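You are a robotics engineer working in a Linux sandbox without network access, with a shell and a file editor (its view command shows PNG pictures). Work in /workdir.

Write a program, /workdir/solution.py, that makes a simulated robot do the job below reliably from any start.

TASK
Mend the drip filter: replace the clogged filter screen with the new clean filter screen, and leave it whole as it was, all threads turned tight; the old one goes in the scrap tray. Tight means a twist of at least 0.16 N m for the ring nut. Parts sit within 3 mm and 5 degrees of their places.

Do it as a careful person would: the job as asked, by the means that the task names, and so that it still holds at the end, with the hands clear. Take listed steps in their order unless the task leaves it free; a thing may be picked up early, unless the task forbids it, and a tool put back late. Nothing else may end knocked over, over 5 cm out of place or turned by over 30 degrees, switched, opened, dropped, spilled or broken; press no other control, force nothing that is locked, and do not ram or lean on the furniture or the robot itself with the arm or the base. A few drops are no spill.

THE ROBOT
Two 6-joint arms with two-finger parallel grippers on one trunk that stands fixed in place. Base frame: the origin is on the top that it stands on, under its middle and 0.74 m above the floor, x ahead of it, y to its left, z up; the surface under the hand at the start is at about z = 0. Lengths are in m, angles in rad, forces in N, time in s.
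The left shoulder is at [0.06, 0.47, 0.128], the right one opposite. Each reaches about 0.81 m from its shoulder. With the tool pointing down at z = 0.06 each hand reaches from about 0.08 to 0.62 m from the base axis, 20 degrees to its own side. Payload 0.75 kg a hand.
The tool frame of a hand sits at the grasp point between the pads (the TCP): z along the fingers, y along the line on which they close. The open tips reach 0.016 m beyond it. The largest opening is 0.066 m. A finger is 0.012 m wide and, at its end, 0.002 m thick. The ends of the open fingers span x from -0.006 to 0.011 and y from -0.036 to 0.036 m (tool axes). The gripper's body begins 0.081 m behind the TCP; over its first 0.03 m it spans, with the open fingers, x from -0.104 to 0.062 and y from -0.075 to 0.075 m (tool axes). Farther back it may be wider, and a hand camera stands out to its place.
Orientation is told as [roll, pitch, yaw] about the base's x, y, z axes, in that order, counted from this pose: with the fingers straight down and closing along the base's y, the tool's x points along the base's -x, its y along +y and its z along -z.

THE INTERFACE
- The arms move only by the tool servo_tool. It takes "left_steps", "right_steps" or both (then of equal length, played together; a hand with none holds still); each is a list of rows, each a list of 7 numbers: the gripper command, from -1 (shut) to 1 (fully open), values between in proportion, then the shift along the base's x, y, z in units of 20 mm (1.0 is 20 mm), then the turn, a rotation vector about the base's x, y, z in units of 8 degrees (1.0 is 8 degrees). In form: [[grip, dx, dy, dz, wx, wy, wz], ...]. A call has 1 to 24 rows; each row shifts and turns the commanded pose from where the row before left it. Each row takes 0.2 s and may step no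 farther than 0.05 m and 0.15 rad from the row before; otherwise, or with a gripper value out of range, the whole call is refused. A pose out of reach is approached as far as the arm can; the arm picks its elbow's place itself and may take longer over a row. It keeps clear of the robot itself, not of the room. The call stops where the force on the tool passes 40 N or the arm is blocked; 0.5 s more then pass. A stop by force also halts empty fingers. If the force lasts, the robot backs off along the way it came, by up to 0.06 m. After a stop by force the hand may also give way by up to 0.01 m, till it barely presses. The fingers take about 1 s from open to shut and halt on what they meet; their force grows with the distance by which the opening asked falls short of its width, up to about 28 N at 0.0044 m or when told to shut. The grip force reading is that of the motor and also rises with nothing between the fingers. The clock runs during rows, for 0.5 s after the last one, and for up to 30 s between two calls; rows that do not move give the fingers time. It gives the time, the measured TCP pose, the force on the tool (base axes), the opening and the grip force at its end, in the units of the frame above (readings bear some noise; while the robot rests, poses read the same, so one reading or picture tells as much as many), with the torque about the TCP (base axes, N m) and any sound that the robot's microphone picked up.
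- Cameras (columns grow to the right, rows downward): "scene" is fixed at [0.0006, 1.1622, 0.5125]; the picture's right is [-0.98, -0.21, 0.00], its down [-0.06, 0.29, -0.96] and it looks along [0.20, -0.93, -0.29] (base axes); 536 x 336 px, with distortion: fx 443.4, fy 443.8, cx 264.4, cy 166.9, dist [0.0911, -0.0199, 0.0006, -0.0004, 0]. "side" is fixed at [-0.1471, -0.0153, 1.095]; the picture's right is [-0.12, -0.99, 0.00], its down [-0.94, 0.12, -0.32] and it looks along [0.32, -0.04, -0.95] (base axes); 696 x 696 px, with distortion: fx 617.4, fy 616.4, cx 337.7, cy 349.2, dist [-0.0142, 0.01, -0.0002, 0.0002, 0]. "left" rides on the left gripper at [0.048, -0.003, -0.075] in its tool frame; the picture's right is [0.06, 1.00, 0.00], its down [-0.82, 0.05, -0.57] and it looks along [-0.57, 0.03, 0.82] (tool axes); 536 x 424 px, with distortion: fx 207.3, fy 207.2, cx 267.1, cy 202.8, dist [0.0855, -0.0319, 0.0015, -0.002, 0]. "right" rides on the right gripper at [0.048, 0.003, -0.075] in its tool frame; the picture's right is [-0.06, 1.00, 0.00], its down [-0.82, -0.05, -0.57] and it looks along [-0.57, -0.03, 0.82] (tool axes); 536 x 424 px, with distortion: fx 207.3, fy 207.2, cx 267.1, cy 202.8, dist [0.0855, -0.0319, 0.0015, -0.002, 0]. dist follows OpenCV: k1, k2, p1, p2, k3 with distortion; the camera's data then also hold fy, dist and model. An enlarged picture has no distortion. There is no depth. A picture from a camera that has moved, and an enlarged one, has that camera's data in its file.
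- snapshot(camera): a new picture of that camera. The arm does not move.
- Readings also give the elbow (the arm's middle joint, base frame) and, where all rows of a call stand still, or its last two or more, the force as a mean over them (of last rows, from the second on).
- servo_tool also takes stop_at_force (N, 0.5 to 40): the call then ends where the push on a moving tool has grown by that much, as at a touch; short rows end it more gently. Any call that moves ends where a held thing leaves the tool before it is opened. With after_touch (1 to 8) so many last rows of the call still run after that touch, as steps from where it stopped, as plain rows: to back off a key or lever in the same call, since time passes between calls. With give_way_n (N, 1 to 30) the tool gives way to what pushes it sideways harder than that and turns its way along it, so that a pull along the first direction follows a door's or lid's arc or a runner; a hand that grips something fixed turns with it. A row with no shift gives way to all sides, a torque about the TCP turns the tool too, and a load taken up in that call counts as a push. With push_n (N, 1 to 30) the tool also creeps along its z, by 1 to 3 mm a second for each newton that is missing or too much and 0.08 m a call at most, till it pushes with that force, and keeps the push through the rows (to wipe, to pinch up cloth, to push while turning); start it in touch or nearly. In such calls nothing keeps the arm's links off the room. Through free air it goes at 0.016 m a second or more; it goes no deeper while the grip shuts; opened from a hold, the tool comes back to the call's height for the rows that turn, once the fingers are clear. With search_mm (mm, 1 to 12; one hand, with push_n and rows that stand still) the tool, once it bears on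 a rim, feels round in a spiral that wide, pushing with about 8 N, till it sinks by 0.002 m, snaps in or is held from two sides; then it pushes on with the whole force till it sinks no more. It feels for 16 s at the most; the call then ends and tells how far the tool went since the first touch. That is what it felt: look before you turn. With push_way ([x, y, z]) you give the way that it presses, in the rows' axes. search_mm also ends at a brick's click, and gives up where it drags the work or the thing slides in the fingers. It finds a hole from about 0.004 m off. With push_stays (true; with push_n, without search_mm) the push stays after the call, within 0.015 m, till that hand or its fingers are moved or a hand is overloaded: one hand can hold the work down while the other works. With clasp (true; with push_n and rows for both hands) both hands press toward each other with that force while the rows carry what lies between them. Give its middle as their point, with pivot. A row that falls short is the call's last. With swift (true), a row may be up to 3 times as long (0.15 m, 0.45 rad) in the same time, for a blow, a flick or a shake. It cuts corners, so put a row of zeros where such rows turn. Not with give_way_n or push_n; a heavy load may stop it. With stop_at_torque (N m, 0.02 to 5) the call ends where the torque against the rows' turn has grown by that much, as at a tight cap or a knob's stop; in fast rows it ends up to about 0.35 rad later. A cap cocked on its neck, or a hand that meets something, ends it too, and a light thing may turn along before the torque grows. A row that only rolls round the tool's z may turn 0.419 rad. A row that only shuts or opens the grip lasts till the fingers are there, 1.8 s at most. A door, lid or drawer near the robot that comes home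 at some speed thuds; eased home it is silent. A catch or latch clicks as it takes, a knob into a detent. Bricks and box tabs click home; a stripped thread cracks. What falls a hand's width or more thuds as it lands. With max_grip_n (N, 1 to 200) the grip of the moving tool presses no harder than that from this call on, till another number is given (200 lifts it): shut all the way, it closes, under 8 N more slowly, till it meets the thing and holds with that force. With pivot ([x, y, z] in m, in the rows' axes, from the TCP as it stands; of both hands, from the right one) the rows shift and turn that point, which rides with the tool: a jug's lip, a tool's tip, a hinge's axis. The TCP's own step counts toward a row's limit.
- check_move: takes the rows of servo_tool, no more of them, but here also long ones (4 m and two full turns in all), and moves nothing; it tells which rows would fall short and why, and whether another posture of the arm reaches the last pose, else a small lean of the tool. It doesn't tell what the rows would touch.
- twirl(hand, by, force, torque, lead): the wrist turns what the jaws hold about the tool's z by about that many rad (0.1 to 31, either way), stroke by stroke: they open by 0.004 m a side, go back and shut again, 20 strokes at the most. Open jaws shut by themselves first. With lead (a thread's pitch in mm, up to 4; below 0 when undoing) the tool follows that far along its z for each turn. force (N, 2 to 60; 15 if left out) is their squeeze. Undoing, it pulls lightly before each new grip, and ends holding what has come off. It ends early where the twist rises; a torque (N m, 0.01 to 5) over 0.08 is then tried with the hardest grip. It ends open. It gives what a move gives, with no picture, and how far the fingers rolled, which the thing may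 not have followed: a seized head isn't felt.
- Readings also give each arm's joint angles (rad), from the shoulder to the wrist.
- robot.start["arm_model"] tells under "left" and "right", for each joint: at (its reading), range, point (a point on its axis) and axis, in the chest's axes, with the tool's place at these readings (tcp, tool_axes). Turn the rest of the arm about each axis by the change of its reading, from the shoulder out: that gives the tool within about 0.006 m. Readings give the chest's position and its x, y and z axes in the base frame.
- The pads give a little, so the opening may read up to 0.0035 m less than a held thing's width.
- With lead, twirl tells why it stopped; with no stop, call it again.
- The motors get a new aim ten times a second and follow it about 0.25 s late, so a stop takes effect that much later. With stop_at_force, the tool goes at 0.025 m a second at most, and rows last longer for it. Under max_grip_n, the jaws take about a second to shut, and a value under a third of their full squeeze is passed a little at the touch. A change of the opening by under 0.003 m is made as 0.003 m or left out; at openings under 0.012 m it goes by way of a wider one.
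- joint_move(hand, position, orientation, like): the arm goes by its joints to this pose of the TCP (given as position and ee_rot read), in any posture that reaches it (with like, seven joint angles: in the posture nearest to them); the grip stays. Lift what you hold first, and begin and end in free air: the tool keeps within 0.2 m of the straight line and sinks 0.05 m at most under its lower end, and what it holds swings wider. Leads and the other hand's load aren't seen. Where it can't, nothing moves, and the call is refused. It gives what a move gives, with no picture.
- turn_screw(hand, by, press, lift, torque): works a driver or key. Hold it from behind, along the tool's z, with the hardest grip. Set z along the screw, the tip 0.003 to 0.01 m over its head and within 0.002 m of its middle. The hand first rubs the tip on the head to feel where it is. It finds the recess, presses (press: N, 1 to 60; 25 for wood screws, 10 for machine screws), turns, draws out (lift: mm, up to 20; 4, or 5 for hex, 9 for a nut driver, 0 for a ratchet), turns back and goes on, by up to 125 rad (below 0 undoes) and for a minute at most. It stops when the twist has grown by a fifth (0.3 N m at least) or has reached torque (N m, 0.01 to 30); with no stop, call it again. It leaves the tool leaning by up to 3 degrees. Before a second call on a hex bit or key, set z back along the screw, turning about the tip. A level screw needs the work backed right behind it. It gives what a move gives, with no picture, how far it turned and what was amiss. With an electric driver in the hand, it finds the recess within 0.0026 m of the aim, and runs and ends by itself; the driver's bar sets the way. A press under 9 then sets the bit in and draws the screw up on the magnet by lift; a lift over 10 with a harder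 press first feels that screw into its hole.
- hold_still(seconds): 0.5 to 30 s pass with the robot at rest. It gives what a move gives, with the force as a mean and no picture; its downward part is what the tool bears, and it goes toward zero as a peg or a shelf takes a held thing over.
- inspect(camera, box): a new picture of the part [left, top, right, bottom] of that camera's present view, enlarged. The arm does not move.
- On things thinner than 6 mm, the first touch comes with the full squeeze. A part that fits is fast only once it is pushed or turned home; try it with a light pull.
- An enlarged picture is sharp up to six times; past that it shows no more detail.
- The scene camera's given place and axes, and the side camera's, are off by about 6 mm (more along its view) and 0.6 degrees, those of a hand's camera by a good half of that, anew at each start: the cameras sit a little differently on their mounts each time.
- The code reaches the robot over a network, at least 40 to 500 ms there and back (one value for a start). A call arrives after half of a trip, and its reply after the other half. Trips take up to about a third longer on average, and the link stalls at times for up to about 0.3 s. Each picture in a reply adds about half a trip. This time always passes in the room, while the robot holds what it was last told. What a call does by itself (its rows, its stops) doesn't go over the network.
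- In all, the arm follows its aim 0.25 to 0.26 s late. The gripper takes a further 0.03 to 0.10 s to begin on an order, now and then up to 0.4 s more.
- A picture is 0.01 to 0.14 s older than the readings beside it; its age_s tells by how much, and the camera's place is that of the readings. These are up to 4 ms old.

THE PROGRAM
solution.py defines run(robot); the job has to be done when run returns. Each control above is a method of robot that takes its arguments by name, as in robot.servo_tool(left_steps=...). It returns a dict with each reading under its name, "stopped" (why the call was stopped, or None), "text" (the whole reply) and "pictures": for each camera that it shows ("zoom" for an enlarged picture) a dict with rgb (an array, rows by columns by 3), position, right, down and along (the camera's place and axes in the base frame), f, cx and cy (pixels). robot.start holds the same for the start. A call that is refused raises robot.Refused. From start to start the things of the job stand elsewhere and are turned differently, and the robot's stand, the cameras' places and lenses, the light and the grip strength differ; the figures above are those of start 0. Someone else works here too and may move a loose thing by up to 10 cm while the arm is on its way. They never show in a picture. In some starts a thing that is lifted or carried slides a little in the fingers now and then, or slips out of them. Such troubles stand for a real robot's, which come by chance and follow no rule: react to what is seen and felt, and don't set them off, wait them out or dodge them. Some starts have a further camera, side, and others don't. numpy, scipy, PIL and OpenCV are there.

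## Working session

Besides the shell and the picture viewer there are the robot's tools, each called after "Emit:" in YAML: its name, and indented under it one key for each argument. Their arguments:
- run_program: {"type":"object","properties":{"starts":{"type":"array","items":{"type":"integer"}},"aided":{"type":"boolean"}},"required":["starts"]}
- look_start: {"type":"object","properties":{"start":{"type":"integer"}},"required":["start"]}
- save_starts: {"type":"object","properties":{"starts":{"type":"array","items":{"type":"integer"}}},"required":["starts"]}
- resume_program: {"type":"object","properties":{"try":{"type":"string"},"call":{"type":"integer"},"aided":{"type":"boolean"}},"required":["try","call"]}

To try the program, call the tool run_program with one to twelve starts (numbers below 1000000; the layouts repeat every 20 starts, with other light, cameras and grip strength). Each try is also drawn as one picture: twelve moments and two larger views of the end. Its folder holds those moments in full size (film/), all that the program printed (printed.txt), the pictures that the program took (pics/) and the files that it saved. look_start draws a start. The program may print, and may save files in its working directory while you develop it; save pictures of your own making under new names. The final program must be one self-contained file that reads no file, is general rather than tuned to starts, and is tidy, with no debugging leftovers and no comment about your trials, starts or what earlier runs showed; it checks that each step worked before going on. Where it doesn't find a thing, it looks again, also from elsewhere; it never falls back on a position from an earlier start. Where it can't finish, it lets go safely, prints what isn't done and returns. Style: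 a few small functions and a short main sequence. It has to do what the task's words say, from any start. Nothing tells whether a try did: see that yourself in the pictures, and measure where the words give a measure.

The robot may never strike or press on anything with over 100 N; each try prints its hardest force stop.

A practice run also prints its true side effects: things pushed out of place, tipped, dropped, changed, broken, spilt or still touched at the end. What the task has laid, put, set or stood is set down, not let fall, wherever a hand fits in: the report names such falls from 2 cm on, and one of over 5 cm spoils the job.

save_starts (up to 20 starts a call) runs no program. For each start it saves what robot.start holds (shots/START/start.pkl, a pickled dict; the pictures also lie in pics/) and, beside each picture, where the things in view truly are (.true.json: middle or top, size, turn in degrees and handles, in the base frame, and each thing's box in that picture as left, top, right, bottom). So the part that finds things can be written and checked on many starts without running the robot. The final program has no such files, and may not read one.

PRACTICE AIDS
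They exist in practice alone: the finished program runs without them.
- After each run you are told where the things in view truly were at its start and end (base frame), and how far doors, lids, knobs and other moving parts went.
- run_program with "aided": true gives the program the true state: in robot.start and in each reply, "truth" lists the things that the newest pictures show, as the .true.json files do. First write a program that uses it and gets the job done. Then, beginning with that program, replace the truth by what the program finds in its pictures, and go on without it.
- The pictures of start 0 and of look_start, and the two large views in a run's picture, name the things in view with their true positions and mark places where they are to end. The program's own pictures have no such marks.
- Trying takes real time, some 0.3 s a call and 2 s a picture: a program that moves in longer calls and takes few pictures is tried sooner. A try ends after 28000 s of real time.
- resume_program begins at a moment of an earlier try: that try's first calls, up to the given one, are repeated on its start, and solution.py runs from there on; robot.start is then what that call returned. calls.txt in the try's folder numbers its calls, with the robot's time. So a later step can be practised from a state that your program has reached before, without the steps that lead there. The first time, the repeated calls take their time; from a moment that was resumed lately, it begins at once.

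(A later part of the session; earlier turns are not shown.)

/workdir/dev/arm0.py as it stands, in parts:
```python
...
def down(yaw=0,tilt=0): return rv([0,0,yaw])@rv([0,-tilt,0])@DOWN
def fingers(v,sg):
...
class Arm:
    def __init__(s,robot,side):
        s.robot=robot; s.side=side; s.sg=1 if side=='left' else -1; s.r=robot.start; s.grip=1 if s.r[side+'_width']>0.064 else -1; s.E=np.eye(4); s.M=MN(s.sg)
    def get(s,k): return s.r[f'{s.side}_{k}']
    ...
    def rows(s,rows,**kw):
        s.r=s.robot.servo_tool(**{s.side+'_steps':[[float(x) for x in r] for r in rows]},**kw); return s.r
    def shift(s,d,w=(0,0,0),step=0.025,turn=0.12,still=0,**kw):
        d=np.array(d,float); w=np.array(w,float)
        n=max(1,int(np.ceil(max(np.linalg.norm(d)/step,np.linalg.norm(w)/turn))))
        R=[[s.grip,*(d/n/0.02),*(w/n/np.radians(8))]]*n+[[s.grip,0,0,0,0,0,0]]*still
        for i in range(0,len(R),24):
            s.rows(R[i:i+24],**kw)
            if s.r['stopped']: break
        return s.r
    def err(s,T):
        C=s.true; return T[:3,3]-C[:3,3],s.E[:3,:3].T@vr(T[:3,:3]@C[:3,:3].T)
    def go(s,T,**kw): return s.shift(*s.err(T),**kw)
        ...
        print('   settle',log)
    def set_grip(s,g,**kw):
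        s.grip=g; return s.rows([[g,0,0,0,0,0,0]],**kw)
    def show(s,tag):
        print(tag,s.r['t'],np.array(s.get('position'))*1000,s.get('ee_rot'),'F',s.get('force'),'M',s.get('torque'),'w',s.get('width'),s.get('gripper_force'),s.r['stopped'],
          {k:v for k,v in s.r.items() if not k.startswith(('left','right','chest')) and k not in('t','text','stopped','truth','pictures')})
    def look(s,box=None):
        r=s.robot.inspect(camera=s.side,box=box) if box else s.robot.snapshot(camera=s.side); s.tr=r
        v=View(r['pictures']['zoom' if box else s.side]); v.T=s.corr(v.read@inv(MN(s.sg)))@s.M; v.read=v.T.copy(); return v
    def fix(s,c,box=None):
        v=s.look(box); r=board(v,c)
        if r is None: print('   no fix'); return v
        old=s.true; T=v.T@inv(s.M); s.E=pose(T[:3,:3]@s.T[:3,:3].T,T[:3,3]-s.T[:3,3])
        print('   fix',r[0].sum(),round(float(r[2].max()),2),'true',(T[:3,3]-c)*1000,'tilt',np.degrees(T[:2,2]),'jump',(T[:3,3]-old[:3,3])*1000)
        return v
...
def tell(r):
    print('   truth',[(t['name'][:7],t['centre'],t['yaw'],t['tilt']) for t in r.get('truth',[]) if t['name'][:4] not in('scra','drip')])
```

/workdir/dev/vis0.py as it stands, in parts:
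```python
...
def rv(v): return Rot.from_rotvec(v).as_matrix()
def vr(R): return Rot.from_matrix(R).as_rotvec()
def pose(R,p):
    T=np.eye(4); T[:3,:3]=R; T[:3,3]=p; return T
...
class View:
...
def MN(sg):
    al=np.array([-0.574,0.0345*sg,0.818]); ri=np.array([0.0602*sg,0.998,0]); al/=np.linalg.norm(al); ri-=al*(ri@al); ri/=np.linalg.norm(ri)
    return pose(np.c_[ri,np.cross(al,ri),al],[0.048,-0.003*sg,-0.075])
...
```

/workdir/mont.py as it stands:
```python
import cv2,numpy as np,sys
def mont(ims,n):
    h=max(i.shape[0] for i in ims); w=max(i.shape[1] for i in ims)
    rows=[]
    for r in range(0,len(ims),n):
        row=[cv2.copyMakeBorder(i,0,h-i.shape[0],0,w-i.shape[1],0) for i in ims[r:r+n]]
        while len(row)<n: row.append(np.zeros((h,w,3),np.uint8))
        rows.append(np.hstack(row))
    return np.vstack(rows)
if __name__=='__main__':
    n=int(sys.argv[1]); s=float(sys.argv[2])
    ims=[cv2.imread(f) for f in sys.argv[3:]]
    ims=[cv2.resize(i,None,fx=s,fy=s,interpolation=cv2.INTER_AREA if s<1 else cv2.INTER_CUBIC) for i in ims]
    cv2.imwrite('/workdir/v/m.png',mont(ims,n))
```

```bash
cd /workdir; grep -v settle runs/007_start0/printed.txt | sed "s/('clean f[^)]*), //; s/, ('clogged.*//" | cut -c1-170 | tail -n +9
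```

```text
   fix 4 0.04 true [ 0.16  0.6  95.64] tilt [-1.53 -0.81] jump [2.28 0.95 0.4 ]
grip 33.7 [229.1  49.3  94.6] [-0.05, 0.129, -2.953] F [1.2, 2.8, 14.8] M [-0.39, 0.55, 0.03] w 0.0569 27.8 None {}
turned 36.8 [226.2  48.8  94.7] [0.058, -0.133, 0.133] F [0.2, 4.4, 12.5] M [0.39, 0.44, 0.04] w 0.0569 28.2 None {}
   fix 5 0.36 true [-0.51 -0.12 96.01] tilt [1.86 1.07] jump [-0.17 -0.23 -0.73]
   truth [('filter ', [0.22, 0.049, 0.128], -11.0, 0), ('ring nu', [0.22, 0.05, 0.086], 87.0, 0)
pulled 38.5 [226.2  48.8  94.7] [0.058, -0.133, 0.134] F [0.7, 4.0, 5.8] M [-0.24, 0.13, -0.03] w 0.0569 28.1 None {}
   fix 5 0.34 true [-0.47 -0.16 96.  ] tilt [1.85 1.1 ] jump [ 0.04 -0.03 -0.01]
   truth [('filter ', [0.22, 0.049, 0.128], -11.0, 0), ('ring nu', [0.22, 0.05, 0.086], 87.0, 0)
back 44.4 [224.7  47.2  94.4] [-0.047, 0.124, -2.946] F [-2.2, 7.6, 7.7] M [-0.3, 0.33, 0.11] w 0.0659 0.0 None {}
   fix 4 0.0 true [-2.32  0.11 96.31] tilt [-1.53 -0.91] jump [-0.16  0.27  0.81]
grip 54.2 [226.8  48.9  94.9] [-0.059, 0.127, -2.962] F [-4.6, 12.6, -0.5] M [-1.02, -0.42, -0.14] w 0.0569 27.7 None {}
turned 57.3 [228.2  48.8  95.4] [0.091, -0.124, 0.133] F [-1.2, 8.9, -1.0] M [-0.25, 0.07, -0.08] w 0.0572 27.8 None {}
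   fix 5 0.33 true [ 1.35 -0.25 96.74] tilt [1.01 2.88] jump [-0.03 -0.37 -0.77]
   truth [('filter ', [0.221, 0.05, 0.128], -70.0, 0), ('ring nu', [0.22, 0.05, 0.087], -159.0, 0)
pulled 59.0 [228.2  48.7  95.4] [0.094, -0.124, 0.135] F [0.0, 3.5, -3.4] M [-0.73, -0.39, -0.13] w 0.0572 28.3 None {}
   fix 5 0.37 true [ 1.38 -0.27 96.79] tilt [0.93 3.02] jump [0.04 0.08 0.05]
   truth [('filter ', [0.221, 0.05, 0.128], -70.0, 0), ('ring nu', [0.22, 0.05, 0.087], -158.0, 0)
back 65.0 [225.4  44.7  93.9] [-0.058, 0.122, -2.958] F [1.2, -3.8, 3.3] M [-0.15, 0.11, 0.04] w 0.0659 0.0 None {}
   fix 4 0.04 true [ 0.08  1.58 97.51] tilt [-1.49 -0.75] jump [0.2  0.55 0.92]
grip 74.9 [225.6  48.6  98.8] [-0.047, 0.127, -2.958] F [-5.0, 13.9, 0.7] M [-0.64, -0.29, -0.09] w 0.058 28.1 None {}
turned 78.0 [229.6  48.6 100.5] [0.106, -0.129, 0.134] F [-2.8, 14.9, -0.2] M [-0.15, -0.24, -0.14] w 0.0583 28.7 None {}
   fix 4 0.08 true [  0.99  -1.29 101.45] tilt [2.3  4.41] jump [-1.99 -1.48 -1.36]
   truth [('filter ', [0.22, 0.05, 0.128], -149.0, 0), ('ring nu', [0.22, 0.05, 0.088], 15.0, 0)
pulled 79.6 [229.6  48.6 100.5] [0.108, -0.129, 0.138] F [-1.8, 14.9, -5.8] M [-0.8, -0.51, -0.17] w 0.0583 28.1 None {}
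   fix 4 0.09 true [  1.03  -1.31 101.42] tilt [2.2  4.49] jump [ 0.04 -0.02 -0.03]
   truth [('filter ', [0.22, 0.05, 0.128], -149.0, 0), ('ring nu', [0.22, 0.05, 0.088], 15.0, 0)
back 85.6 [222.5  44.1  93.8] [-0.051, 0.125, -2.957] F [3.0, -12.2, 1.4] M [0.23, 0.0, 0.07] w 0.0659 0.0 None {}
   fix 4 0.08 true [  0.06   1.16 101.25] tilt [-2.38 -1.58] jump [1.94 0.97 1.53]
grip 95.5 [226.   48.5  96.5] [-0.058, 0.126, -2.958] F [-3.7, 11.3, -0.1] M [-0.79, -0.26, -0.11] w 0.058 27.6 None {}
turned 98.5 [229.2  48.8  97.9] [0.101, -0.124, 0.131] F [-0.6, 6.1, 0.3] M [0.09, -0.15, -0.13] w 0.0583 28.0 None {}
   fix 5 0.41 true [ 2.28 -0.06 99.01] tilt [0.83 3.31] jump [-0.28  0.08 -1.34]
   truth [('filter ', [0.221, 0.05, 0.128], -175.0, 0), ('ring nu', [0.22, 0.05, 0.089], 168.0, 0)
pulled 100.2 [229.2  48.8  97.9] [0.103, -0.122, 0.133] F [-2.1, 12.4, -7.7] M [-0.47, -0.35, -0.15] w 0.0583 27.8 None {}
   fix 5 0.4 true [ 2.23 -0.16 99.06] tilt [0.75 3.48] jump [-0.06 -0.11  0.05]
   truth [('filter ', [0.221, 0.05, 0.128], -175.0, 0), ('ring nu', [0.22, 0.05, 0.089], 168.0, 0)
back 106.2 [223.9  44.6  94.4] [-0.061, 0.127, -2.96] F [3.5, -15.1, 3.0] M [0.32, 0.07, 0.08] w 0.0659 0.0 None {}
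   fix 4 0.09 true [ -2.83   0.22 100.77] tilt [-1.38 -0.81] jump [0.65 0.58 1.11]
grip 115.7 [225.7  48.4 101.5] [-0.047, 0.134, -2.958] F [-2.5, 6.9, 2.4] M [-0.39, -0.21, -0.09] w 0.058 28.0 None {}
turned 118.8 [229.1  48.7 103.5] [0.094, -0.14, 0.142] F [-1.7, 9.2, -0.4] M [0.09, -0.2, -0.16] w 0.0583 28.1 None {}
   fix 4 0.1 true [  0.69  -1.16 104.21] tilt [2.9 3.9] jump [-2.09 -1.47 -1.56]
   truth [('filter ', [0.22, 0.051, 0.128], 158.0, 0), ('ring nu', [0.22, 0.05, 0.091], -15.0, 0)
pulled 120.4 [229.1  48.7 103.4] [0.096, -0.138, 0.143] F [-1.3, 10.4, -5.0] M [-0.27, -0.31, -0.16] w 0.0583 27.8 None {}
   fix 4 0.08 true [  0.56  -1.23 104.2 ] tilt [2.9  3.98] jump [-0.13 -0.08  0.09]
   truth [('filter ', [0.22, 0.051, 0.128], 158.0, 0), ('ring nu', [0.22, 0.05, 0.091], -15.0, 0)
back 126.3 [224.2  44.8  95.3] [-0.056, 0.131, -2.955] F [2.8, -8.1, -2.7] M [-0.17, -0.07, 0.0] w 0.0659 0.1 None {}
   fix 4 0.07 true [  0.35   1.48 104.42] tilt [-2.71 -1.74] jump [2.1  1.21 1.82]
grip 136.0 [225.1  48.3 100.7] [-0.053, 0.129, -2.96] F [-3.0, 8.8, 2.3] M [-0.18, -0.04, -0.05] w 0.0569 27.9 None {}
turned 139.1 [230.1  49.  101.7] [0.089, -0.129, 0.145] F [-0.4, 7.7, -0.2] M [-0.39, -0.06, -0.1] w 0.0572 27.8 None {}
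   fix 4 0.09 true [  1.4   -1.06 103.05] tilt [2.53 3.5 ] jump [-2.25 -1.33 -1.27]
   truth [('filter ', [0.22, 0.05, 0.128], 157.0, 0), ('ring nu', [0.22, 0.05, 0.092], 158.0, 0)
pulled 140.8 [230.1  48.9 101.7] [0.089, -0.129, 0.147] F [-1.6, 12.4, -6.4] M [-1.06, -0.39, -0.16] w 0.0572 28.4 None {}
   fix 4 0.08 true [  1.41  -1.06 103.06] tilt [2.5  3.56] jump [0.   0.09 0.01]
   truth [('filter ', [0.22, 0.05, 0.128], 157.0, 0), ('ring nu', [0.22, 0.05, 0.092], 159.0, 0)
back 146.7 [223.6  45.4  94.7] [-0.068, 0.129, -2.964] F [0.8, -5.9, -2.4] M [-0.26, -0.15, -0.06] w 0.0659 0.0 None {}
   fix 4 0.07 true [  1.11   2.47 104.29] tilt [-2.61 -1.34] jump [2.   1.14 1.23]
grip 156.3 [225.4  48.7 101.5] [-0.054, 0.126, -2.957] F [-3.0, 6.2, 2.4] M [-0.13, -0.05, -0.09] w 0.0572 27.5 None {}
turned 159.4 [228.9  49.3 102.4] [0.085, -0.122, 0.15] F [-0.5, 6.8, 0.8] M [-0.12, -0.01, 0.01] w 0.0572 28.0 None {}
   fix 4 0.05 true [  0.39  -0.99 103.71] tilt [2.1  3.21] jump [-1.82 -1.47 -1.27]
   truth [('filter ', [0.22, 0.051, 0.128], 157.0, 0), ('ring nu', [0.22, 0.05, 0.094], -24.0, 2)
pulled 161.1 [228.8  49.2 103.5] [0.089, -0.122, 0.152] F [-3.2, 9.9, -2.7] M [-0.25, -0.1, -0.04] w 0.0572 27.5 None {}
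   fix 4 0.08 true [  0.57  -0.7  104.79] tilt [1.98 3.37] jump [ 0.28  0.39 -0.02]
   truth [('filter ', [0.22, 0.051, 0.128], 157.0, 0), ('ring nu', [0.22, 0.05, 0.095], -24.0, 2)
back 167.1 [226.9  46.6  96.3] [-0.065, 0.127, -2.951] F [3.8, -12.2, 1.0] M [0.26, 0.01, 0.0] w 0.0659 0.0 None {}
   fix 4 0.1 true [  0.98   0.96 104.82] tilt [-2.57 -1.68] jump [1.91 1.06 1.42]
grip 175.7 [226.4  48.3 105.2] [-0.052, 0.129, -2.958] F [-3.0, 12.8, -0.1] M [-0.23, -0.02, -0.01] w 0.0572 27.9 None {}
turned 178.8 [228.4  48.  107.1] [0.1, -0.127, 0.14] F [-2.5, 8.5, 1.8] M [0.21, 0.09, 0.01] w 0.0572 28.2 None {}
   fix 5 0.38 true [  1.49  -0.63 108.24] tilt [0.96 3.25] jump [-0.59  0.22 -1.58]
   truth [('filter ', [0.219, 0.05, 0.128], 158.0, 0), ('ring nu', [0.22, 0.05, 0.095], 154.0, 5)
pulled 180.4 [227.9  48.  107.4] [0.1, -0.125, 0.14] F [-3.0, 7.4, -2.9] M [-0.19, -0.19, -0.08] w 0.0572 28.1 None {}
   fix 5 0.36 true [  0.89  -0.87 108.38] tilt [0.9  3.34] jump [-0.1  -0.24 -0.16]
   truth [('filter ', [0.219, 0.05, 0.128], 158.0, 0), ('ring nu', [0.219, 0.049, 0.095], 154.0, 5)
back 186.3 [224.6  44.3  98.3] [-0.061, 0.129, -2.962] F [4.1, -16.4, 0.0] M [0.22, 0.03, -0.01] w 0.0659 0.0 None {}
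   fix 4 0.03 true [ -0.54   1.95 105.9 ] tilt [-1.64 -0.79] jump [0.57 0.31 1.22]
grip 195.9 [225.4  47.9 103. ] [-0.052, 0.131, -2.956] F [-1.6, 2.5, 5.5] M [0.06, 0.06, 0.01] w 0.0576 28.2 None {}
turned 199.0 [229.4  48.9 104.6] [0.079, -0.133, 0.145] F [-1.5, 10.2, 0.8] M [-0.34, -0.12, -0.1] w 0.0576 27.7 None {}
   fix 4 0.06 true [  0.63  -1.14 105.86] tilt [2.84 2.98] jump [-2.33 -1.48 -0.93]
   truth [('filter ', [0.22, 0.05, 0.128], 158.0, 0), ('ring nu', [0.219, 0.05, 0.095], -27.0, 4)
pulled 200.7 [229.5  48.9 104.8] [0.081, -0.133, 0.147] F [-0.8, 9.2, -2.1] M [-0.33, -0.21, -0.11] w 0.0576 27.5 None {}
   fix 4 0.08 true [  0.64  -1.1  106.1 ] tilt [2.76 3.07] jump [-0.08  0.04  0.03]
   truth [('filter ', [0.22, 0.05, 0.128], 158.0, 0), ('ring nu', [0.219, 0.05, 0.095], -27.0, 4)
back 206.6 [224.3  47.2  95.4] [-0.067, 0.129, -2.959] F [2.3, -8.4, -1.0] M [0.08, -0.08, -0.02] w 0.0659 0.0 None {}
```

```bash
cd /workdir; cat > exp.py <<'E'
def run(robot):
    a=Arm(robot,'left'); L=[]
    def log(tag,d=(0,0,0)):
        L.append((tag,d,{k:v for k,v in a.r.items() if k.startswith('left') or k=='t'}))
        print(tag,np.array(d)*1000,np.array(a.get('position'))*1000,np.array(a.get('ee_rot'))*1000,a.r.get('left_mean force',a.get('force')),a.get('torque'),a.r['stopped'] or '')
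    a.go(pose(down(0),[0.22,0.15,0.15])); log('go')
    def mv(d,**kw): a.shift(np.array(d)/1000,**kw); log('mv',np.array(d)/1000)
    def hold(t): a.r=robot.hold_still(seconds=t); log('hold')
    hold(1); hold(3)
    for i in range(8): mv([0,0,1],still=2)
    hold(3)
    for i in range(8): mv([0,0,-1],still=2)
    hold(3)
    for i in range(2):
        mv([0,0,4],still=2); hold(2); mv([0,0,-4],still=2); hold(2)
    mv([0,0,10],still=2); hold(2); mv([0,0,-10],still=2); hold(2)
    a.set_grip(0); log('grip'); a.set_grip(1); log('grip')
    for k in range(3):
        R=[]
        for i,A in enumerate((8,7,6,5,4,3,2,1)):
            s=(-1)**i*A/20; R+=[np.array([1,-1,1,])*s]
        P=np.array([[0,0,0]]+R+[[0,0,0]]); D=np.diff(P,axis=0)
        a.rows([[1,*d,0,0,0] for d in D]+[[1,0,0,0,0,0,0]]*2); log('shake')
    mv([0,0,10],still=2)
    a.rows([[1,*d,0,0,0] for d in D]+[[1,0,0,0,0,0,0]]*2); log('shake')
    mv([0,0,-10],still=2)
    a.rows([[1,*d,0,0,0] for d in D]+[[1,0,0,0,0,0,0]]*2); log('shake')
    pickle.dump((L,robot.start['arm_model']),open('log.pkl','wb'))
E
cat dev/vis0.py dev/arm0.py exp.py > solution.py
```

```text
(no output)
```

Emit:
run_program:
  starts: [0]
  aided: true

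```text
start 0: the program ran to its end; ended at 80 s after 42 calls; force stops 0; side effects: none; picture: runs/008_start0/film.png
truly, at the start (base frame, m): clean filter screen middle [0.189, -0.101, 0.043], turned 174.0 degrees; filter bowl middle [0.22, 0.05, 0.128], turned -90.0 degrees; ring nut middle [0.22, 0.05, 0.084], turned -90.0 degrees; clogged filter screen middle [0.22, 0.05, 0.121], turned -90.0 degrees; scrap tray top [0.21, 0.27, 0.004], turned -90.0 degrees; scrap tray middle [0.21, 0.27, 0.014], turned -90.0 degrees; drip filter leaflet middle [0.497, 0.131, 0.133], turned -105.0 degrees
truly, at the end (base frame, m): clean filter screen middle [0.189, -0.101, 0.043], turned 174.0 degrees; filter bowl middle [0.22, 0.05, 0.128], turned -90.0 degrees; ring nut middle [0.22, 0.05, 0.084], turned -90.0 degrees; clogged filter screen middle [0.22, 0.05, 0.121], turned -90.0 degrees; scrap tray top [0.21, 0.27, 0.004], turned -90.0 degrees; scrap tray middle [0.21, 0.27, 0.014], turned -90.0 degrees; drip filter leaflet middle [0.497, 0.131, 0.133], turned -105.0 degrees
 -1.] [219.1 152.6 155.2] [ 5. -5. -2.] [1.26, -1.52, 2.23] [0.19, 0.15, 0.02] 
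mv [ 0.  0. -1.] [219.4 152.2 154.8] [ 2. -5. -2.] [1.13, -1.59, 2.98] [0.17, 0.13, -0.01] 
mv [ 0.  0. -1.] [219.5 151.5 154.7] [ 0. -7. -2.] [1.48, -1.53, 4.11] [0.19, 0.15, 0.03] 
mv [ 0.  0. -1.] [219.5 151.2 154. ] [-2. -8. -2.] [1.09, -1.91, 4.24] [0.22, 0.14, 0.05] 
mv [ 0.  0. -1.] [219.4 151.3 153.7] [-2. -7. -2.] [1.3, -1.58, 3.85] [0.2, 0.17, 0.0] 
mv [ 0.  0. -1.] [219.  152.2 152. ] [ 0. -7. -2.] [1.94, -2.33, 4.32] [0.21, 0.12, 0.0] 
hold [0 0 0] [218.9 152.3 151.5] [ 2. -7. -2.] [1.71, -2.45, 3.38] [0.22, 0.15, -0.01] 
mv [0. 0. 4.] [218.2 153.8 151.3] [ 9. -3. -2.] [-0.91, 1.86, -2.43] [-0.23, -0.06, 0.01] 
hold [0 0 0] [218.2 153.7 151.6] [ 7. -3. -2.] [-0.76, 2.0, -2.49] [-0.2, -0.04, -0.01] 
mv [ 0.  0. -4.] [218.7 152.2 151.7] [ 2. -7. -2.] [1.54, -3.41, 3.61] [0.24, 0.16, 0.04] 
hold [0 0 0] [218.7 152.4 151.2] [ 2. -7. -2.] [1.34, -2.99, 3.52] [0.19, 0.11, 0.02] 
mv [0. 0. 4.] [218.1 153.9 151.3] [ 9. -4. -2.] [-1.98, 4.77, -3.1] [-0.21, -0.08, 0.02] 
hold [0 0 0] [218.2 153.6 151.7] [ 7. -4. -2.] [-2.12, 4.99, -3.24] [-0.19, -0.08, 0.02] 
mv [ 0.  0. -4.] [218.7 152.2 151.8] [ 2. -7. -2.] [-0.24, 0.53, 2.27] [0.2, 0.14, 0.03] 
hold [0 0 0] [218.7 152.2 151.4] [ 2. -7. -2.] [0.78, -1.24, 2.87] [0.17, 0.14, 0.0] 
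mv [ 0.  0. 10.] [217.8 154.1 154.9] [14.  0. -2.] [-1.5, 3.63, -5.08] [-0.23, -0.12, 0.02] 
hold [0 0 0] [217.8 153.7 155.5] [14. -2. -2.] [-0.97, 2.7, -4.6] [-0.23, -0.06, -0.02] 
mv [  0.   0. -10.] [219.2 151.3 152.8] [-2. -9. -2.] [1.13, -1.74, 4.32] [0.2, 0.1, -0.03] 
hold [0 0 0] [219.  151.6 152.3] [ 0. -9. -2.] [1.36, -1.78, 4.0] [0.18, 0.11, 0.01] 
grip [0 0 0] [219.1 151.8 152.1] [ 0. -7. -2.] [0.48, -1.07, 3.77] [0.29, 0.07, -0.01] 
grip [0 0 0] [219.  151.9 151.9] [ 0. -7. -2.] [0.52, -0.97, 3.7] [0.22, 0.05, -0.01] 
shake [0 0 0] [218.4 153.2 145.5] [16.  0. -3.] [0.87, -1.41, -2.42] [-0.11, -0.11, 0.0] 
shake [0 0 0] [218.7 153.1 145.5] [14.  0. -3.] [-0.13, 0.33, -2.01] [0.04, -0.07, -0.01] 
shake [0 0 0] [218.8 152.9 145.3] [14.  0. -2.] [2.65, -5.06, 0.03] [0.16, 0.02, -0.01] 
mv [ 0.  0. 10.] [218.4 153.1 151.8] [23.  4. -2.] [0.47, -0.3, -6.27] [-0.2, -0.15, -0.03] 
shake [0 0 0] [218.4 153.  156.4] [14.  0. -3.] [2.84, -5.33, 0.07] [0.12, 0.01, -0.01] 
mv [  0.   0. -10.] [219.2 151.4 152.6] [ 2. -5. -3.] [1.97, -4.22, 4.01] [0.24, 0.1, 0.0] 
shake [0 0 0] [218.8 153.6 145.9] [16.  0. -4.] [3.28, -5.8, 0.76] [0.24, 0.05, 0.0]
```

```bash
cd /workdir; head -24 runs/008_start0/printed.txt
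```

```text
go [0 0 0] [220.1 152.5 154.3] [-4. -7. -2.] [0.6, -0.4, 4.8] [0.15, 0.17, 0.0] 
hold [0 0 0] [220.3 152.4 153.5] [-4. -7. -2.] [0.54, -0.72, 4.36] [0.15, 0.15, -0.02] 
hold [0 0 0] [220.1 152.7 152.8] [-2. -7. -2.] [0.3, -0.31, 3.57] [0.15, 0.16, 0.01] 
mv [0. 0. 1.] [220.1 152.7 152.5] [-2. -7. -2.] [-1.27, 3.64, 0.4] [-0.15, 0.0, -0.01] 
mv [0. 0. 1.] [220.1 152.8 152.5] [ 0. -7. -2.] [-2.19, 5.0, -1.09] [-0.23, -0.04, 0.02] 
mv [0. 0. 1.] [219.8 153.2 152.5] [ 2. -5. -3.] [-0.68, 1.63, -0.62] [-0.27, -0.06, 0.02] 
mv [0. 0. 1.] [219.5 153.8 152.6] [ 5. -3. -3.] [-1.59, 4.22, -2.69] [-0.27, -0.07, -0.01] 
mv [0. 0. 1.] [219.2 154.3 152.8] [ 7. -2. -4.] [-0.95, 2.77, -2.83] [-0.26, -0.04, -0.01] 
mv [0. 0. 1.] [219.3 154.8 152.9] [10. -2. -2.] [-1.86, 4.93, -4.0] [-0.26, -0.03, -0.03] 
mv [0. 0. 1.] [219.3 154.7 153.1] [10. -2. -2.] [-1.53, 4.14, -4.0] [-0.26, -0.04, 0.03] 
mv [0. 0. 1.] [219.3 154.4 154.5] [10. -2. -2.] [-2.09, 5.55, -4.68] [-0.22, -0.06, -0.01] 
hold [0 0 0] [219.2 153.9 155.1] [ 9. -2. -2.] [-2.0, 4.64, -3.98] [-0.23, -0.03, -0.01] 
mv [ 0.  0. -1.] [218.7 153.5 155.2] [ 9. -2. -2.] [0.05, 0.83, -0.48] [0.09, 0.11, 0.0] 
mv [ 0.  0. -1.] [218.9 153.1 155.3] [ 7. -4. -2.] [0.07, 0.77, 0.94] [0.23, 0.14, 0.01] 
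mv [ 0.  0. -1.] [219.1 152.6 155.2] [ 5. -5. -2.] [1.26, -1.52, 2.23] [0.19, 0.15, 0.02] 
mv [ 0.  0. -1.] [219.4 152.2 154.8] [ 2. -5. -2.] [1.13, -1.59, 2.98] [0.17, 0.13, -0.01] 
mv [ 0.  0. -1.] [219.5 151.5 154.7] [ 0. -7. -2.] [1.48, -1.53, 4.11] [0.19, 0.15, 0.03] 
mv [ 0.  0. -1.] [219.5 151.2 154. ] [-2. -8. -2.] [1.09, -1.91, 4.24] [0.22, 0.14, 0.05] 
mv [ 0.  0. -1.] [219.4 151.3 153.7] [-2. -7. -2.] [1.3, -1.58, 3.85] [0.2, 0.17, 0.0] 
mv [ 0.  0. -1.] [219.  152.2 152. ] [ 0. -7. -2.] [1.94, -2.33, 4.32] [0.21, 0.12, 0.0] 
hold [0 0 0] [218.9 152.3 151.5] [ 2. -7. -2.] [1.71, -2.45, 3.38] [0.22, 0.15, -0.01] 
mv [0. 0. 4.] [218.2 153.8 151.3] [ 9. -3. -2.] [-0.91, 1.86, -2.43] [-0.23, -0.06, 0.01] 
hold [0 0 0] [218.2 153.7 151.6] [ 7. -3. -2.] [-0.76, 2.0, -2.49] [-0.2, -0.04, -0.01] 
mv [ 0.  0. -4.] [218.7 152.2 151.7] [ 2. -7. -2.] [1.54, -3.41, 3.61] [0.24, 0.16, 0.04] 
```

```bash
cd /workdir; cat > dev/kin0.py <<'E'
class Kin:
    def __init__(s,m,chest=(0,0,0.128)):
        J=[0,1,3,4,5,6]; s.at=np.array(m['at'])[J]; s.range=np.array(m['range'])[J]
        s.point=np.array(m['point'])[J]+chest; s.axis=np.array(m['axis'])[J]; s.axis/=np.linalg.norm(s.axis,axis=1)[:,None]
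        s.T0=pose(Rot.from_matrix(np.array(m['tool_axes']).T).as_matrix(),np.array(m['tcp'])+chest)
    def fk(s,q):
        G=np.eye(4); A=[];P=[]
        for a,p,d in zip(s.axis,s.point,q-s.at):
            A.append(G[:3,:3]@a); P.append(G[:3,:3]@p+G[:3,3]); R=rv(a*d); G=G@pose(R,p-R@p)
        T=G@s.T0; A=np.array(A)
        return T,np.c_[np.cross(A,T[:3,3]-P),A].T
    def ik(s,T,q):
        for _ in range(40):
            C,J=s.fk(q); e=np.r_[T[:3,3]-C[:3,3],vr(T[:3,:3]@C[:3,:3].T)]
            if abs(e).max()<1e-6: break
            d=np.linalg.solve(J.T@J+1e-5*np.eye(6),J.T@e); q=q+d*min(1,0.4/abs(d).max())
        return q
E
cat > dev/t5.py <<'E'
import pickle,sys; sys.path.insert(0,'dev')
from vis0 import *
exec(open('dev/kin0.py').read())
np.set_printoptions(suppress=True,precision=2,linewidth=200)
L,m=pickle.load(open('runs/008_start0/log.pkl','rb')); k=Kin(m['left'])
DOWN=np.diag([-1.,1,-1]); off=np.zeros(3); X=[];Y=[]
Tc=pose(Rot.from_euler('xyz',[0.014,0,-0.003]).as_matrix()@DOWN,[0.2187,0.1531,0.1455])
for tag,d,r in L:
    off=off+d
    q=np.array(r['left_joint angles'])[[0,1,3,4,5,6]]
    T=pose(Rot.from_euler('xyz',r['left_ee_rot']).as_matrix()@DOWN,r['left_position'])
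    q2=k.ik(T,q); qc=k.ik(pose(Tc[:3,:3],Tc[:3,3]+off),q); Tq,J=k.fk(q)
    tau=-J.T@np.r_[r.get('left_mean force',r['left_force']),r['left_torque']]
    print(tag.ljust(5),(qc-q2)*1000,tau, (Tq[:3,3]-T[:3,3])*1000) if tag!='hold' else 0; X.append(qc-q2); Y.append(tau)
X=np.array(X);Y=np.array(Y)
for j in range(6): print(j,np.polyfit(X[:,j],Y[:,j],1),np.corrcoef(X[:,j],Y[:,j])[0,1])
E
python3 dev/t5.py
```

```text
go    [ 3.8  15.88 10.92 -1.89 -7.56  3.38] [ 0.13  1.48  1.36 -0.01 -0.08  0.  ] [-0.59 -0.12  0.19]
mv    [ 3.54 12.99  4.82 -0.94 -0.35  2.84] [ 0.17  0.37 -0.8   0.03 -0.63  0.01] [-0.21 -0.22 -0.31]
mv    [ 3.16 11.27  3.47 -0.01  0.93  2.21] [ 0.12 -0.03 -1.59 -0.02 -0.87 -0.02] [-0.38  0.04 -0.31]
mv    [ 3.41 10.28  1.24 -0.93  1.47  3.67] [ 0.06  0.09 -0.4  -0.05 -0.08 -0.02] [-0.26 -0.   -0.31]
mv    [ 3.65  9.37 -0.75 -1.37  0.79  4.01] [ 0.16 -0.57 -1.74  0.03 -0.62  0.01] [-0.16 -0.2   0.17]
mv    [ 3.52  9.12 -3.21 -1.36  1.26  4.86] [ 0.13 -0.68 -1.36 -0.   -0.33  0.01] [-0.04 -0.34 -0.02]
mv    [ 3.65  7.95 -4.88  0.02  1.42  2.64] [ 0.17 -1.04 -2.35  0.02 -0.79  0.03] [-0.59  0.05 -0.12]
mv    [ 3.53  7.01 -6.49  0.03  3.96  2.5 ] [ 0.21 -1.05 -2.11  0.   -0.62 -0.03] [-0.46 -0.09 -0.03]
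mv    [ 3.15  6.47 -4.46  0.02  2.46  2.13] [ 0.21 -1.27 -2.74  0.07 -0.94  0.01] [-0.42  0.12 -0.26]
mv    [ 0.76  6.7   1.12 -0.47 -2.45 -0.11] [ 0.15 -0.28 -0.46  0.02 -0.27  0.  ] [ 0.23  0.13 -0.09]
mv    [ 0.26  7.88  3.47  0.45 -3.3  -0.82] [ 0.15  0.08 -0.17  0.06 -0.4  -0.01] [ 0.21  0.17 -0.2 ]
mv    [ 0.13  8.34  6.    0.45 -4.06 -0.93] [ 0.18  0.5   0.93  0.04  0.15 -0.02] [-0.36 -0.18 -0.1 ]
mv    [ 1.14  9.    7.26 -0.93 -3.3   0.42] [0.1  0.8  1.18 0.03 0.18 0.01] [-0.31 -0.5   0.3 ]
mv    [ 0.02  9.34  9.94 -0.01 -3.64 -0.91] [ 0.26  1.17  1.51  0.07  0.17 -0.03] [-0.26 -0.09  0.11]
mv    [-0.36 10.21  9.92 -0.01 -2.25 -1.28] [ 0.09  1.19  1.58 -0.01  0.18 -0.05] [-0.15 -0.02  0.23]
mv    [ 0.01 10.98 11.4  -0.93 -4.94 -0.66] [0.16 1.06 1.41 0.03 0.15 0.  ] [-0.29  0.37 -0.05]
mv    [-0.37 12.46  7.19 -0.01 -4.   -1.3 ] [0.25 1.22 1.83 0.13 0.35 0.  ] [-0.06 -0.2   0.19]
mv    [-0.63  7.87 -3.41  0.45  1.35 -1.74] [ 0.02 -0.58 -1.04 -0.05 -0.18 -0.01] [-0.12 -0.05  0.31]
mv    [-1.63 11.5   7.32  0.91 -4.98 -2.79] [-0.01  0.91  1.79 -0.07  0.46 -0.04] [-0.    0.3  -0.09]
mv    [-1.26  8.57 -4.28  1.37  1.95 -2.61] [ 0.15 -0.75 -2.09  0.04 -0.8  -0.02] [-0.01 -0.17 -0.04]
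mv    [-1.63 11.59  7.56  0.91 -5.3  -2.79] [ 0.04  0.58  0.26 -0.04 -0.36 -0.03] [-0.22 -0.01  0.04]
mv    [-1.01  3.64 -6.51 -0.02  2.86 -2.02] [ 0.12 -1.43 -2.27  0.04 -0.51 -0.02] [-0.22 -0.06 -0.14]
mv    [-1.5  11.97 10.52  0.92 -4.18 -2.64] [0.05 1.26 1.6  0.06 0.19 0.03] [-0.17 -0.2  -0.09]
grip  [-0.62 11.27  8.99 -0.01 -4.61 -1.54] [-0.03  1.02  1.13  0.06 -0.05  0.01] [-0.2  -0.46  0.32]
grip  [-0.74 11.53  7.98 -0.01 -3.87 -1.67] [0.   1.07 1.16 0.07 0.   0.01] [-0.34 -0.06 -0.06]
shake [-1.13 -0.43  0.51  0.91 -1.88 -1.36] [ 0.05 -0.74 -0.08  0.07  0.48 -0.  ] [ 0.15  0.46 -0.16]
shake [0. 0. 0. 0. 0. 0.] [ 0.   -0.71 -0.68  0.08 -0.07  0.01] [-0.32  0.03 -0.17]
shake [ 0.01 -0.88  0.4  -0.01  0.48 -0.99] [ 0.03 -0.24  1.46  0.08  0.99  0.01] [-0.08 -0.45  0.47]
mv    [-0.99 -8.79 -2.03  0.42  0.97 -2.08] [ 0.07 -1.99 -1.42  0.1   0.37  0.03] [ 0.07 -0.14  0.22]
shake [-0.88  0.84  2.06 -0.02 -2.91 -0.86] [ 0.05 -0.26  1.54  0.08  1.09  0.01] [-0.59 -0.29  0.27]
mv    [-0.36  8.71 13.85 -0.94 -9.59 -0.04] [-0.04  1.05  2.18  0.    0.67  0.  ] [-0.7  -0.11 -0.02]
shake [ 0.37  0.5   0.75  0.94 -3.03  1.13] [ 0.12 -0.09  1.84  0.13  1.09  0.  ] [ 0.45 -0.62  0.59]
0 [11.39  0.09] 0.3095106609509615
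1 [138.56  -1.03] 0.7123589522209471
2 [232.64  -0.69] 0.8565428189630184
3 [13.17  0.03] 0.24004335159187146
4 [-91.38  -0.22] -0.5562823554162724
5 [ 1.24 -0.  ] 0.15608610879437038
```

```bash
cd /workdir; python3 - <<'E'
s=open('dev/arm0.py').read()
s=s.replace("s.E=np.eye(4); s.M=MN(s.sg)","s.E=np.eye(4); s.M=MN(s.sg); s.kin=Kin(pickle.load(open('/workdir/shots/0/start.pkl','rb'))['arm_model'][side])")
s=s.replace("    def set_grip(","""    def ease(s,d,w=(0,0,0),amp=1.0,step=0.02,n=8,**kw):
        d=np.array(d,float); w=np.array(w,float); m=max(1,int(np.ceil(max(np.linalg.norm(d)/step,np.linalg.norm(w)/0.08))))
        J=s.kin.fk(np.array(s.get('joint angles'))[[0,1,3,4,5,6]])[1]; A=J@(amp*np.array([0.008,0.018,0.016,0.012,-0.012,0.008]))
        env=np.r_[np.ones(m),np.linspace(1,0.3,n-1),0,0]*(-1.)**np.arange(m+n+1)
        P=np.minimum(np.arange(1,m+n+2)/m,1)[:,None]*np.r_[d,w]+env[:,None]*A
        D=np.diff(np.r_[np.zeros((1,6)),P],axis=0)/np.r_[[0.02]*3,[np.radians(8)]*3]
        R=[[s.grip,*x] for x in D]
        for i in range(0,len(R),24):
            s.rows(R[i:i+24],**kw)
            if s.r['stopped']: break
    def servo(s,T,c,n=4,tol=0.0007):
        for i in range(n):
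            s.ease(*s.err(T)); s.fix(c); d,w=s.err(T)
            if np.linalg.norm(d)<tol and np.linalg.norm(w)<0.012: break
    def set_grip(""")
open('dev/arm0.py','w').write(s)
E
cat > exp.py <<'E'
def run(robot):
    c=np.array([0.22,0.05,0])
    a=Arm(robot,'left')
    def at(z,yaw=-2.9,x=0.004):
        R=down(yaw); return pose(R,c+[0,0,z]-R[:,0]*x)
    a.E=pose(rv([-0.064,0.085,-0.03]),[-0.006,0,0.003])
    a.shift([0,0,0.1]); a.shift([0,0,0],-a.T[:3,2]*2.9)
    a.M=fingers(View(robot.snapshot(camera='left')['pictures']['left']),1); print(a.M[:3,3]*1000)
    a.fix(c)
    for z in (0.2,0.165,0.155):
        print(z); a.servo(at(z,0),c)
    a.set_grip(-1); a.show('grip'); a.fix(c)
    for dz in (0.01,0.03,0.055):
        a.ease([0,0,dz]); a.show('lift'); a.fix(c); tell(a.tr)
    a.look([180,60,356,200])
    robot.inspect(camera='scene',box=[225,90,335,220])
E
cat dev/vis0.py dev/kin0.py dev/arm0.py exp.py > solution.py
```

```text
(no output)
```

Emit:
resume_program:
  try: "007_start0"
  call: 172
  aided: true

```text
start 0: the program ran to its end; ended at 253 s after 31 calls; force stops 0; side effects: filter bowl is still touched; picture: runs/009_start0/film.png
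truly, at the start (base frame, m): clean filter screen middle [0.189, -0.101, 0.043], turned 174.0 degrees; filter bowl middle [0.22, 0.05, 0.128], turned -90.0 degrees; ring nut middle [0.22, 0.05, 0.084], turned -90.0 degrees; clogged filter screen middle [0.22, 0.05, 0.121], turned -90.0 degrees; scrap tray top [0.21, 0.27, 0.004], turned -90.0 degrees; scrap tray middle [0.21, 0.27, 0.014], turned -90.0 degrees; drip filter leaflet middle [0.497, 0.131, 0.133], turned -105.0 degrees
truly, at the end (base frame, m): clean filter screen middle [0.189, -0.101, 0.043], turned 174.0 degrees; filter bowl middle [0.221, 0.049, 0.226], turned 156.0 degrees; ring nut middle [0.222, 0.049, 0.182], turned -30.0 degrees; clogged filter screen middle [0.22, 0.05, 0.121], turned -90.0 degrees; scrap tray top [0.21, 0.27, 0.004], turned -90.0 degrees; drip filter leaflet middle [0.497, 0.131, 0.133], turned -105.0 degrees; scrap tray middle [0.21, 0.27, 0.014], turned -90.0 degrees
[ 51.18  -1.25 -76.36]
   fix 8 0.17 true [ -2.81  -2.78 201.4 ] tilt [0.52 5.82] jump [-1.01  1.12 -2.3 ]
0.2
   fix 8 0.14 true [  4.9   -0.21 194.5 ] tilt [-0.21  0.55] jump [ 0.01 -0.13  1.2 ]
   fix 8 0.18 true [  4.64  -1.1  200.7 ] tilt [ 0.16 -0.12] jump [-0.16  0.11 -0.1 ]
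   fix 8 0.2 true [  3.42  -0.26 200.63] tilt [ 0.22 -0.23] jump [-0.42 -0.26  0.43]
   fix 8 0.11 true [  4.29   1.31 202.77] tilt [-0.03 -0.02] jump [ 0.07 -0.13 -0.15]
0.165
   fix 8 0.18 true [  4.2    0.73 164.68] tilt [-0.07  0.06] jump [ 0.3  -0.18 -0.39]
   fix 8 0.18 true [  3.56   0.36 165.41] tilt [-0.09  0.12] jump [0.06 0.03 0.03]
0.155
   fix 8 0.17 true [  4.18  -0.77 155.65] tilt [ 0.2  -0.28] jump [-0.28  0.37  0.14]
   fix 8 0.18 true [  3.93   0.41 154.53] tilt [-0.21  0.14] jump [ 0.25 -0.51  0.08]
grip 242.0 [231.1  49.2 152.8] [0.064, -0.082, -0.044] F [2.0, -4.3, 1.4] M [0.33, 0.0, -0.01] w 0.0382 28.0 None {}
   fix 8 0.17 true [  3.79  -0.27 154.54] tilt [-0.15 -0.02] jump [-0.14  0.12 -0.19]
lift 245.1 [231.6  48.1 162.5] [0.064, -0.085, -0.042] F [1.7, -8.6, 3.7] M [0.34, 0.05, -0.01] w 0.0382 27.8 None {}
   fix 8 0.17 true [  4.32  -1.28 164.42] tilt [0.01 0.02] jump [0.03 0.09 0.18]
   truth [('clean f', [0.189, -0.101, 0.043], 174.0, 0), ('filter ', [0.22, 0.049, 0.138], 158.0, 0), ('ring nu', [0.22, 0.05, 0.094], -29.0, 0), ('clogged', [0.22, 0.05, 0.121], -90.0, 0)]
lift 248.4 [232.   47.4 191.3] [0.068, -0.083, -0.038] F [1.4, -5.5, 1.3] M [-0.08, -0.11, -0.03] w 0.0382 28.6 None {}
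   fix 8 0.22 true [  4.43  -1.53 193.3 ] tilt [0.08 0.17] jump [-0.28  0.46  0.08]
   truth [('clean f', [0.189, -0.101, 0.043], 174.0, 0), ('filter ', [0.221, 0.049, 0.167], 157.0, 0), ('ring nu', [0.222, 0.048, 0.123], -29.0, 0), ('clogged', [0.22, 0.05, 0.121], -90.0, 0)]
lift 251.9 [231.5  48.1 250.8] [0.059, -0.089, -0.04] F [-0.8, 1.1, 1.6] M [0.24, 0.03, 0.03] w 0.0382 28.5 None {}
   fix 8 0.4 true [  5.27   0.18 252.88] tilt [ 0.23 -0.49] jump [1.33 1.01 0.07]
   truth [('clean f', [0.189, -0.101, 0.043], 174.0, 0), ('filter ', [0.221, 0.049, 0.226], 156.0, 1), ('ring nu', [0.222, 0.049, 0.182], -30.0, 1), ('clogged', [0.22, 0.05, 0.121], -90.0, 0)]
```

```bash
cd /workdir; python3 mont.py 3 1 $(ls runs/009_start0/pics/*png | tail -6); tail -5 runs/009_start0/calls.txt
```

```text
199 248.6 s snapshot
200 251.9 s servo_tool
201 252.1 s snapshot
202 252.4 s inspect
203 252.7 s inspect
```

View /workdir/v/m.png

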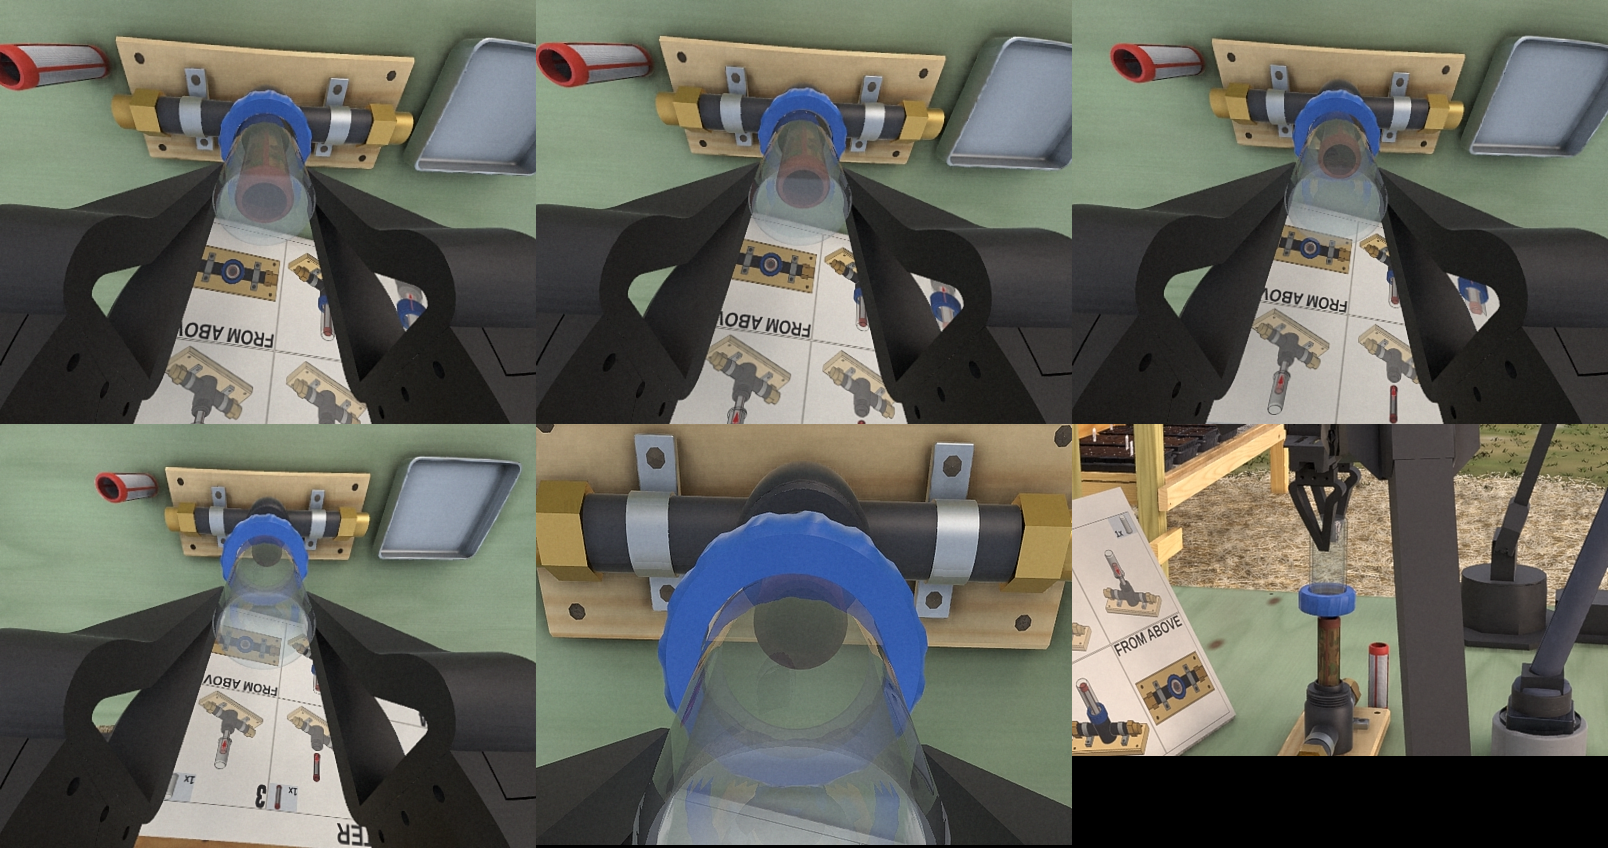

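```bash
cd /workdir; cat > exp.py <<'E'
def run(robot):
    c=np.array([0.22,0.05,0])
    a=Arm(robot,'left'); a.r=robot.hold_still(seconds=0.5); a.M[:3,3]=[0.05118,-0.00125,-0.07636]
    def at(z,yaw=0,x=0.004,p=c):
        R=down(yaw); return pose(R,p+[0,0,z]-R[:,0]*x)
    a.E=pose(rv([-0.064,0.085,0.04]),[-0.006,0,0.003]); a.fix(c)
    spot=np.array([0.09,0.15,0])
    a.go(at(0.25,p=spot)); a.ease(*a.err(at(0.1,p=spot))); a.show('low'); a.fix(c); tell(a.tr)
    for k in range(7):
        a.ease([0,0,-0.006],n=5); a.show('down'); a.look(); tell(a.tr)
    a.look([180,60,356,200])
    a.set_grip(1); a.look(); tell(a.tr); a.shift([0,0,0.05]); a.look([150,40,386,220]); a.shift([0,0,0.1]);  a.look([180,40,356,180]); tell(a.tr)
    a.go(at(0.22)); a.fix(c)
    for z in (0.2,0.15): a.servo(at(z),c,n=2)
    a.look([180,60,356,200])
    a.set_grip(-1); a.show('grip')
    for dz in (0.003,0.003,0.003,0.003,0.02):
        a.ease([0,0,dz]); a.show('lift'); a.fix(c); tell(a.tr)
    a.look([200,70,336,180])
    a.ease([0.03,0,0]); a.fix(c); a.look([200,40,336,150])
    robot.inspect(camera='side',box=[245,320,305,380])
    robot.inspect(camera='scene',box=[245,160,315,220])
E
cat dev/vis0.py dev/kin0.py dev/arm0.py exp.py > solution.py
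```

```text
(no output)
```

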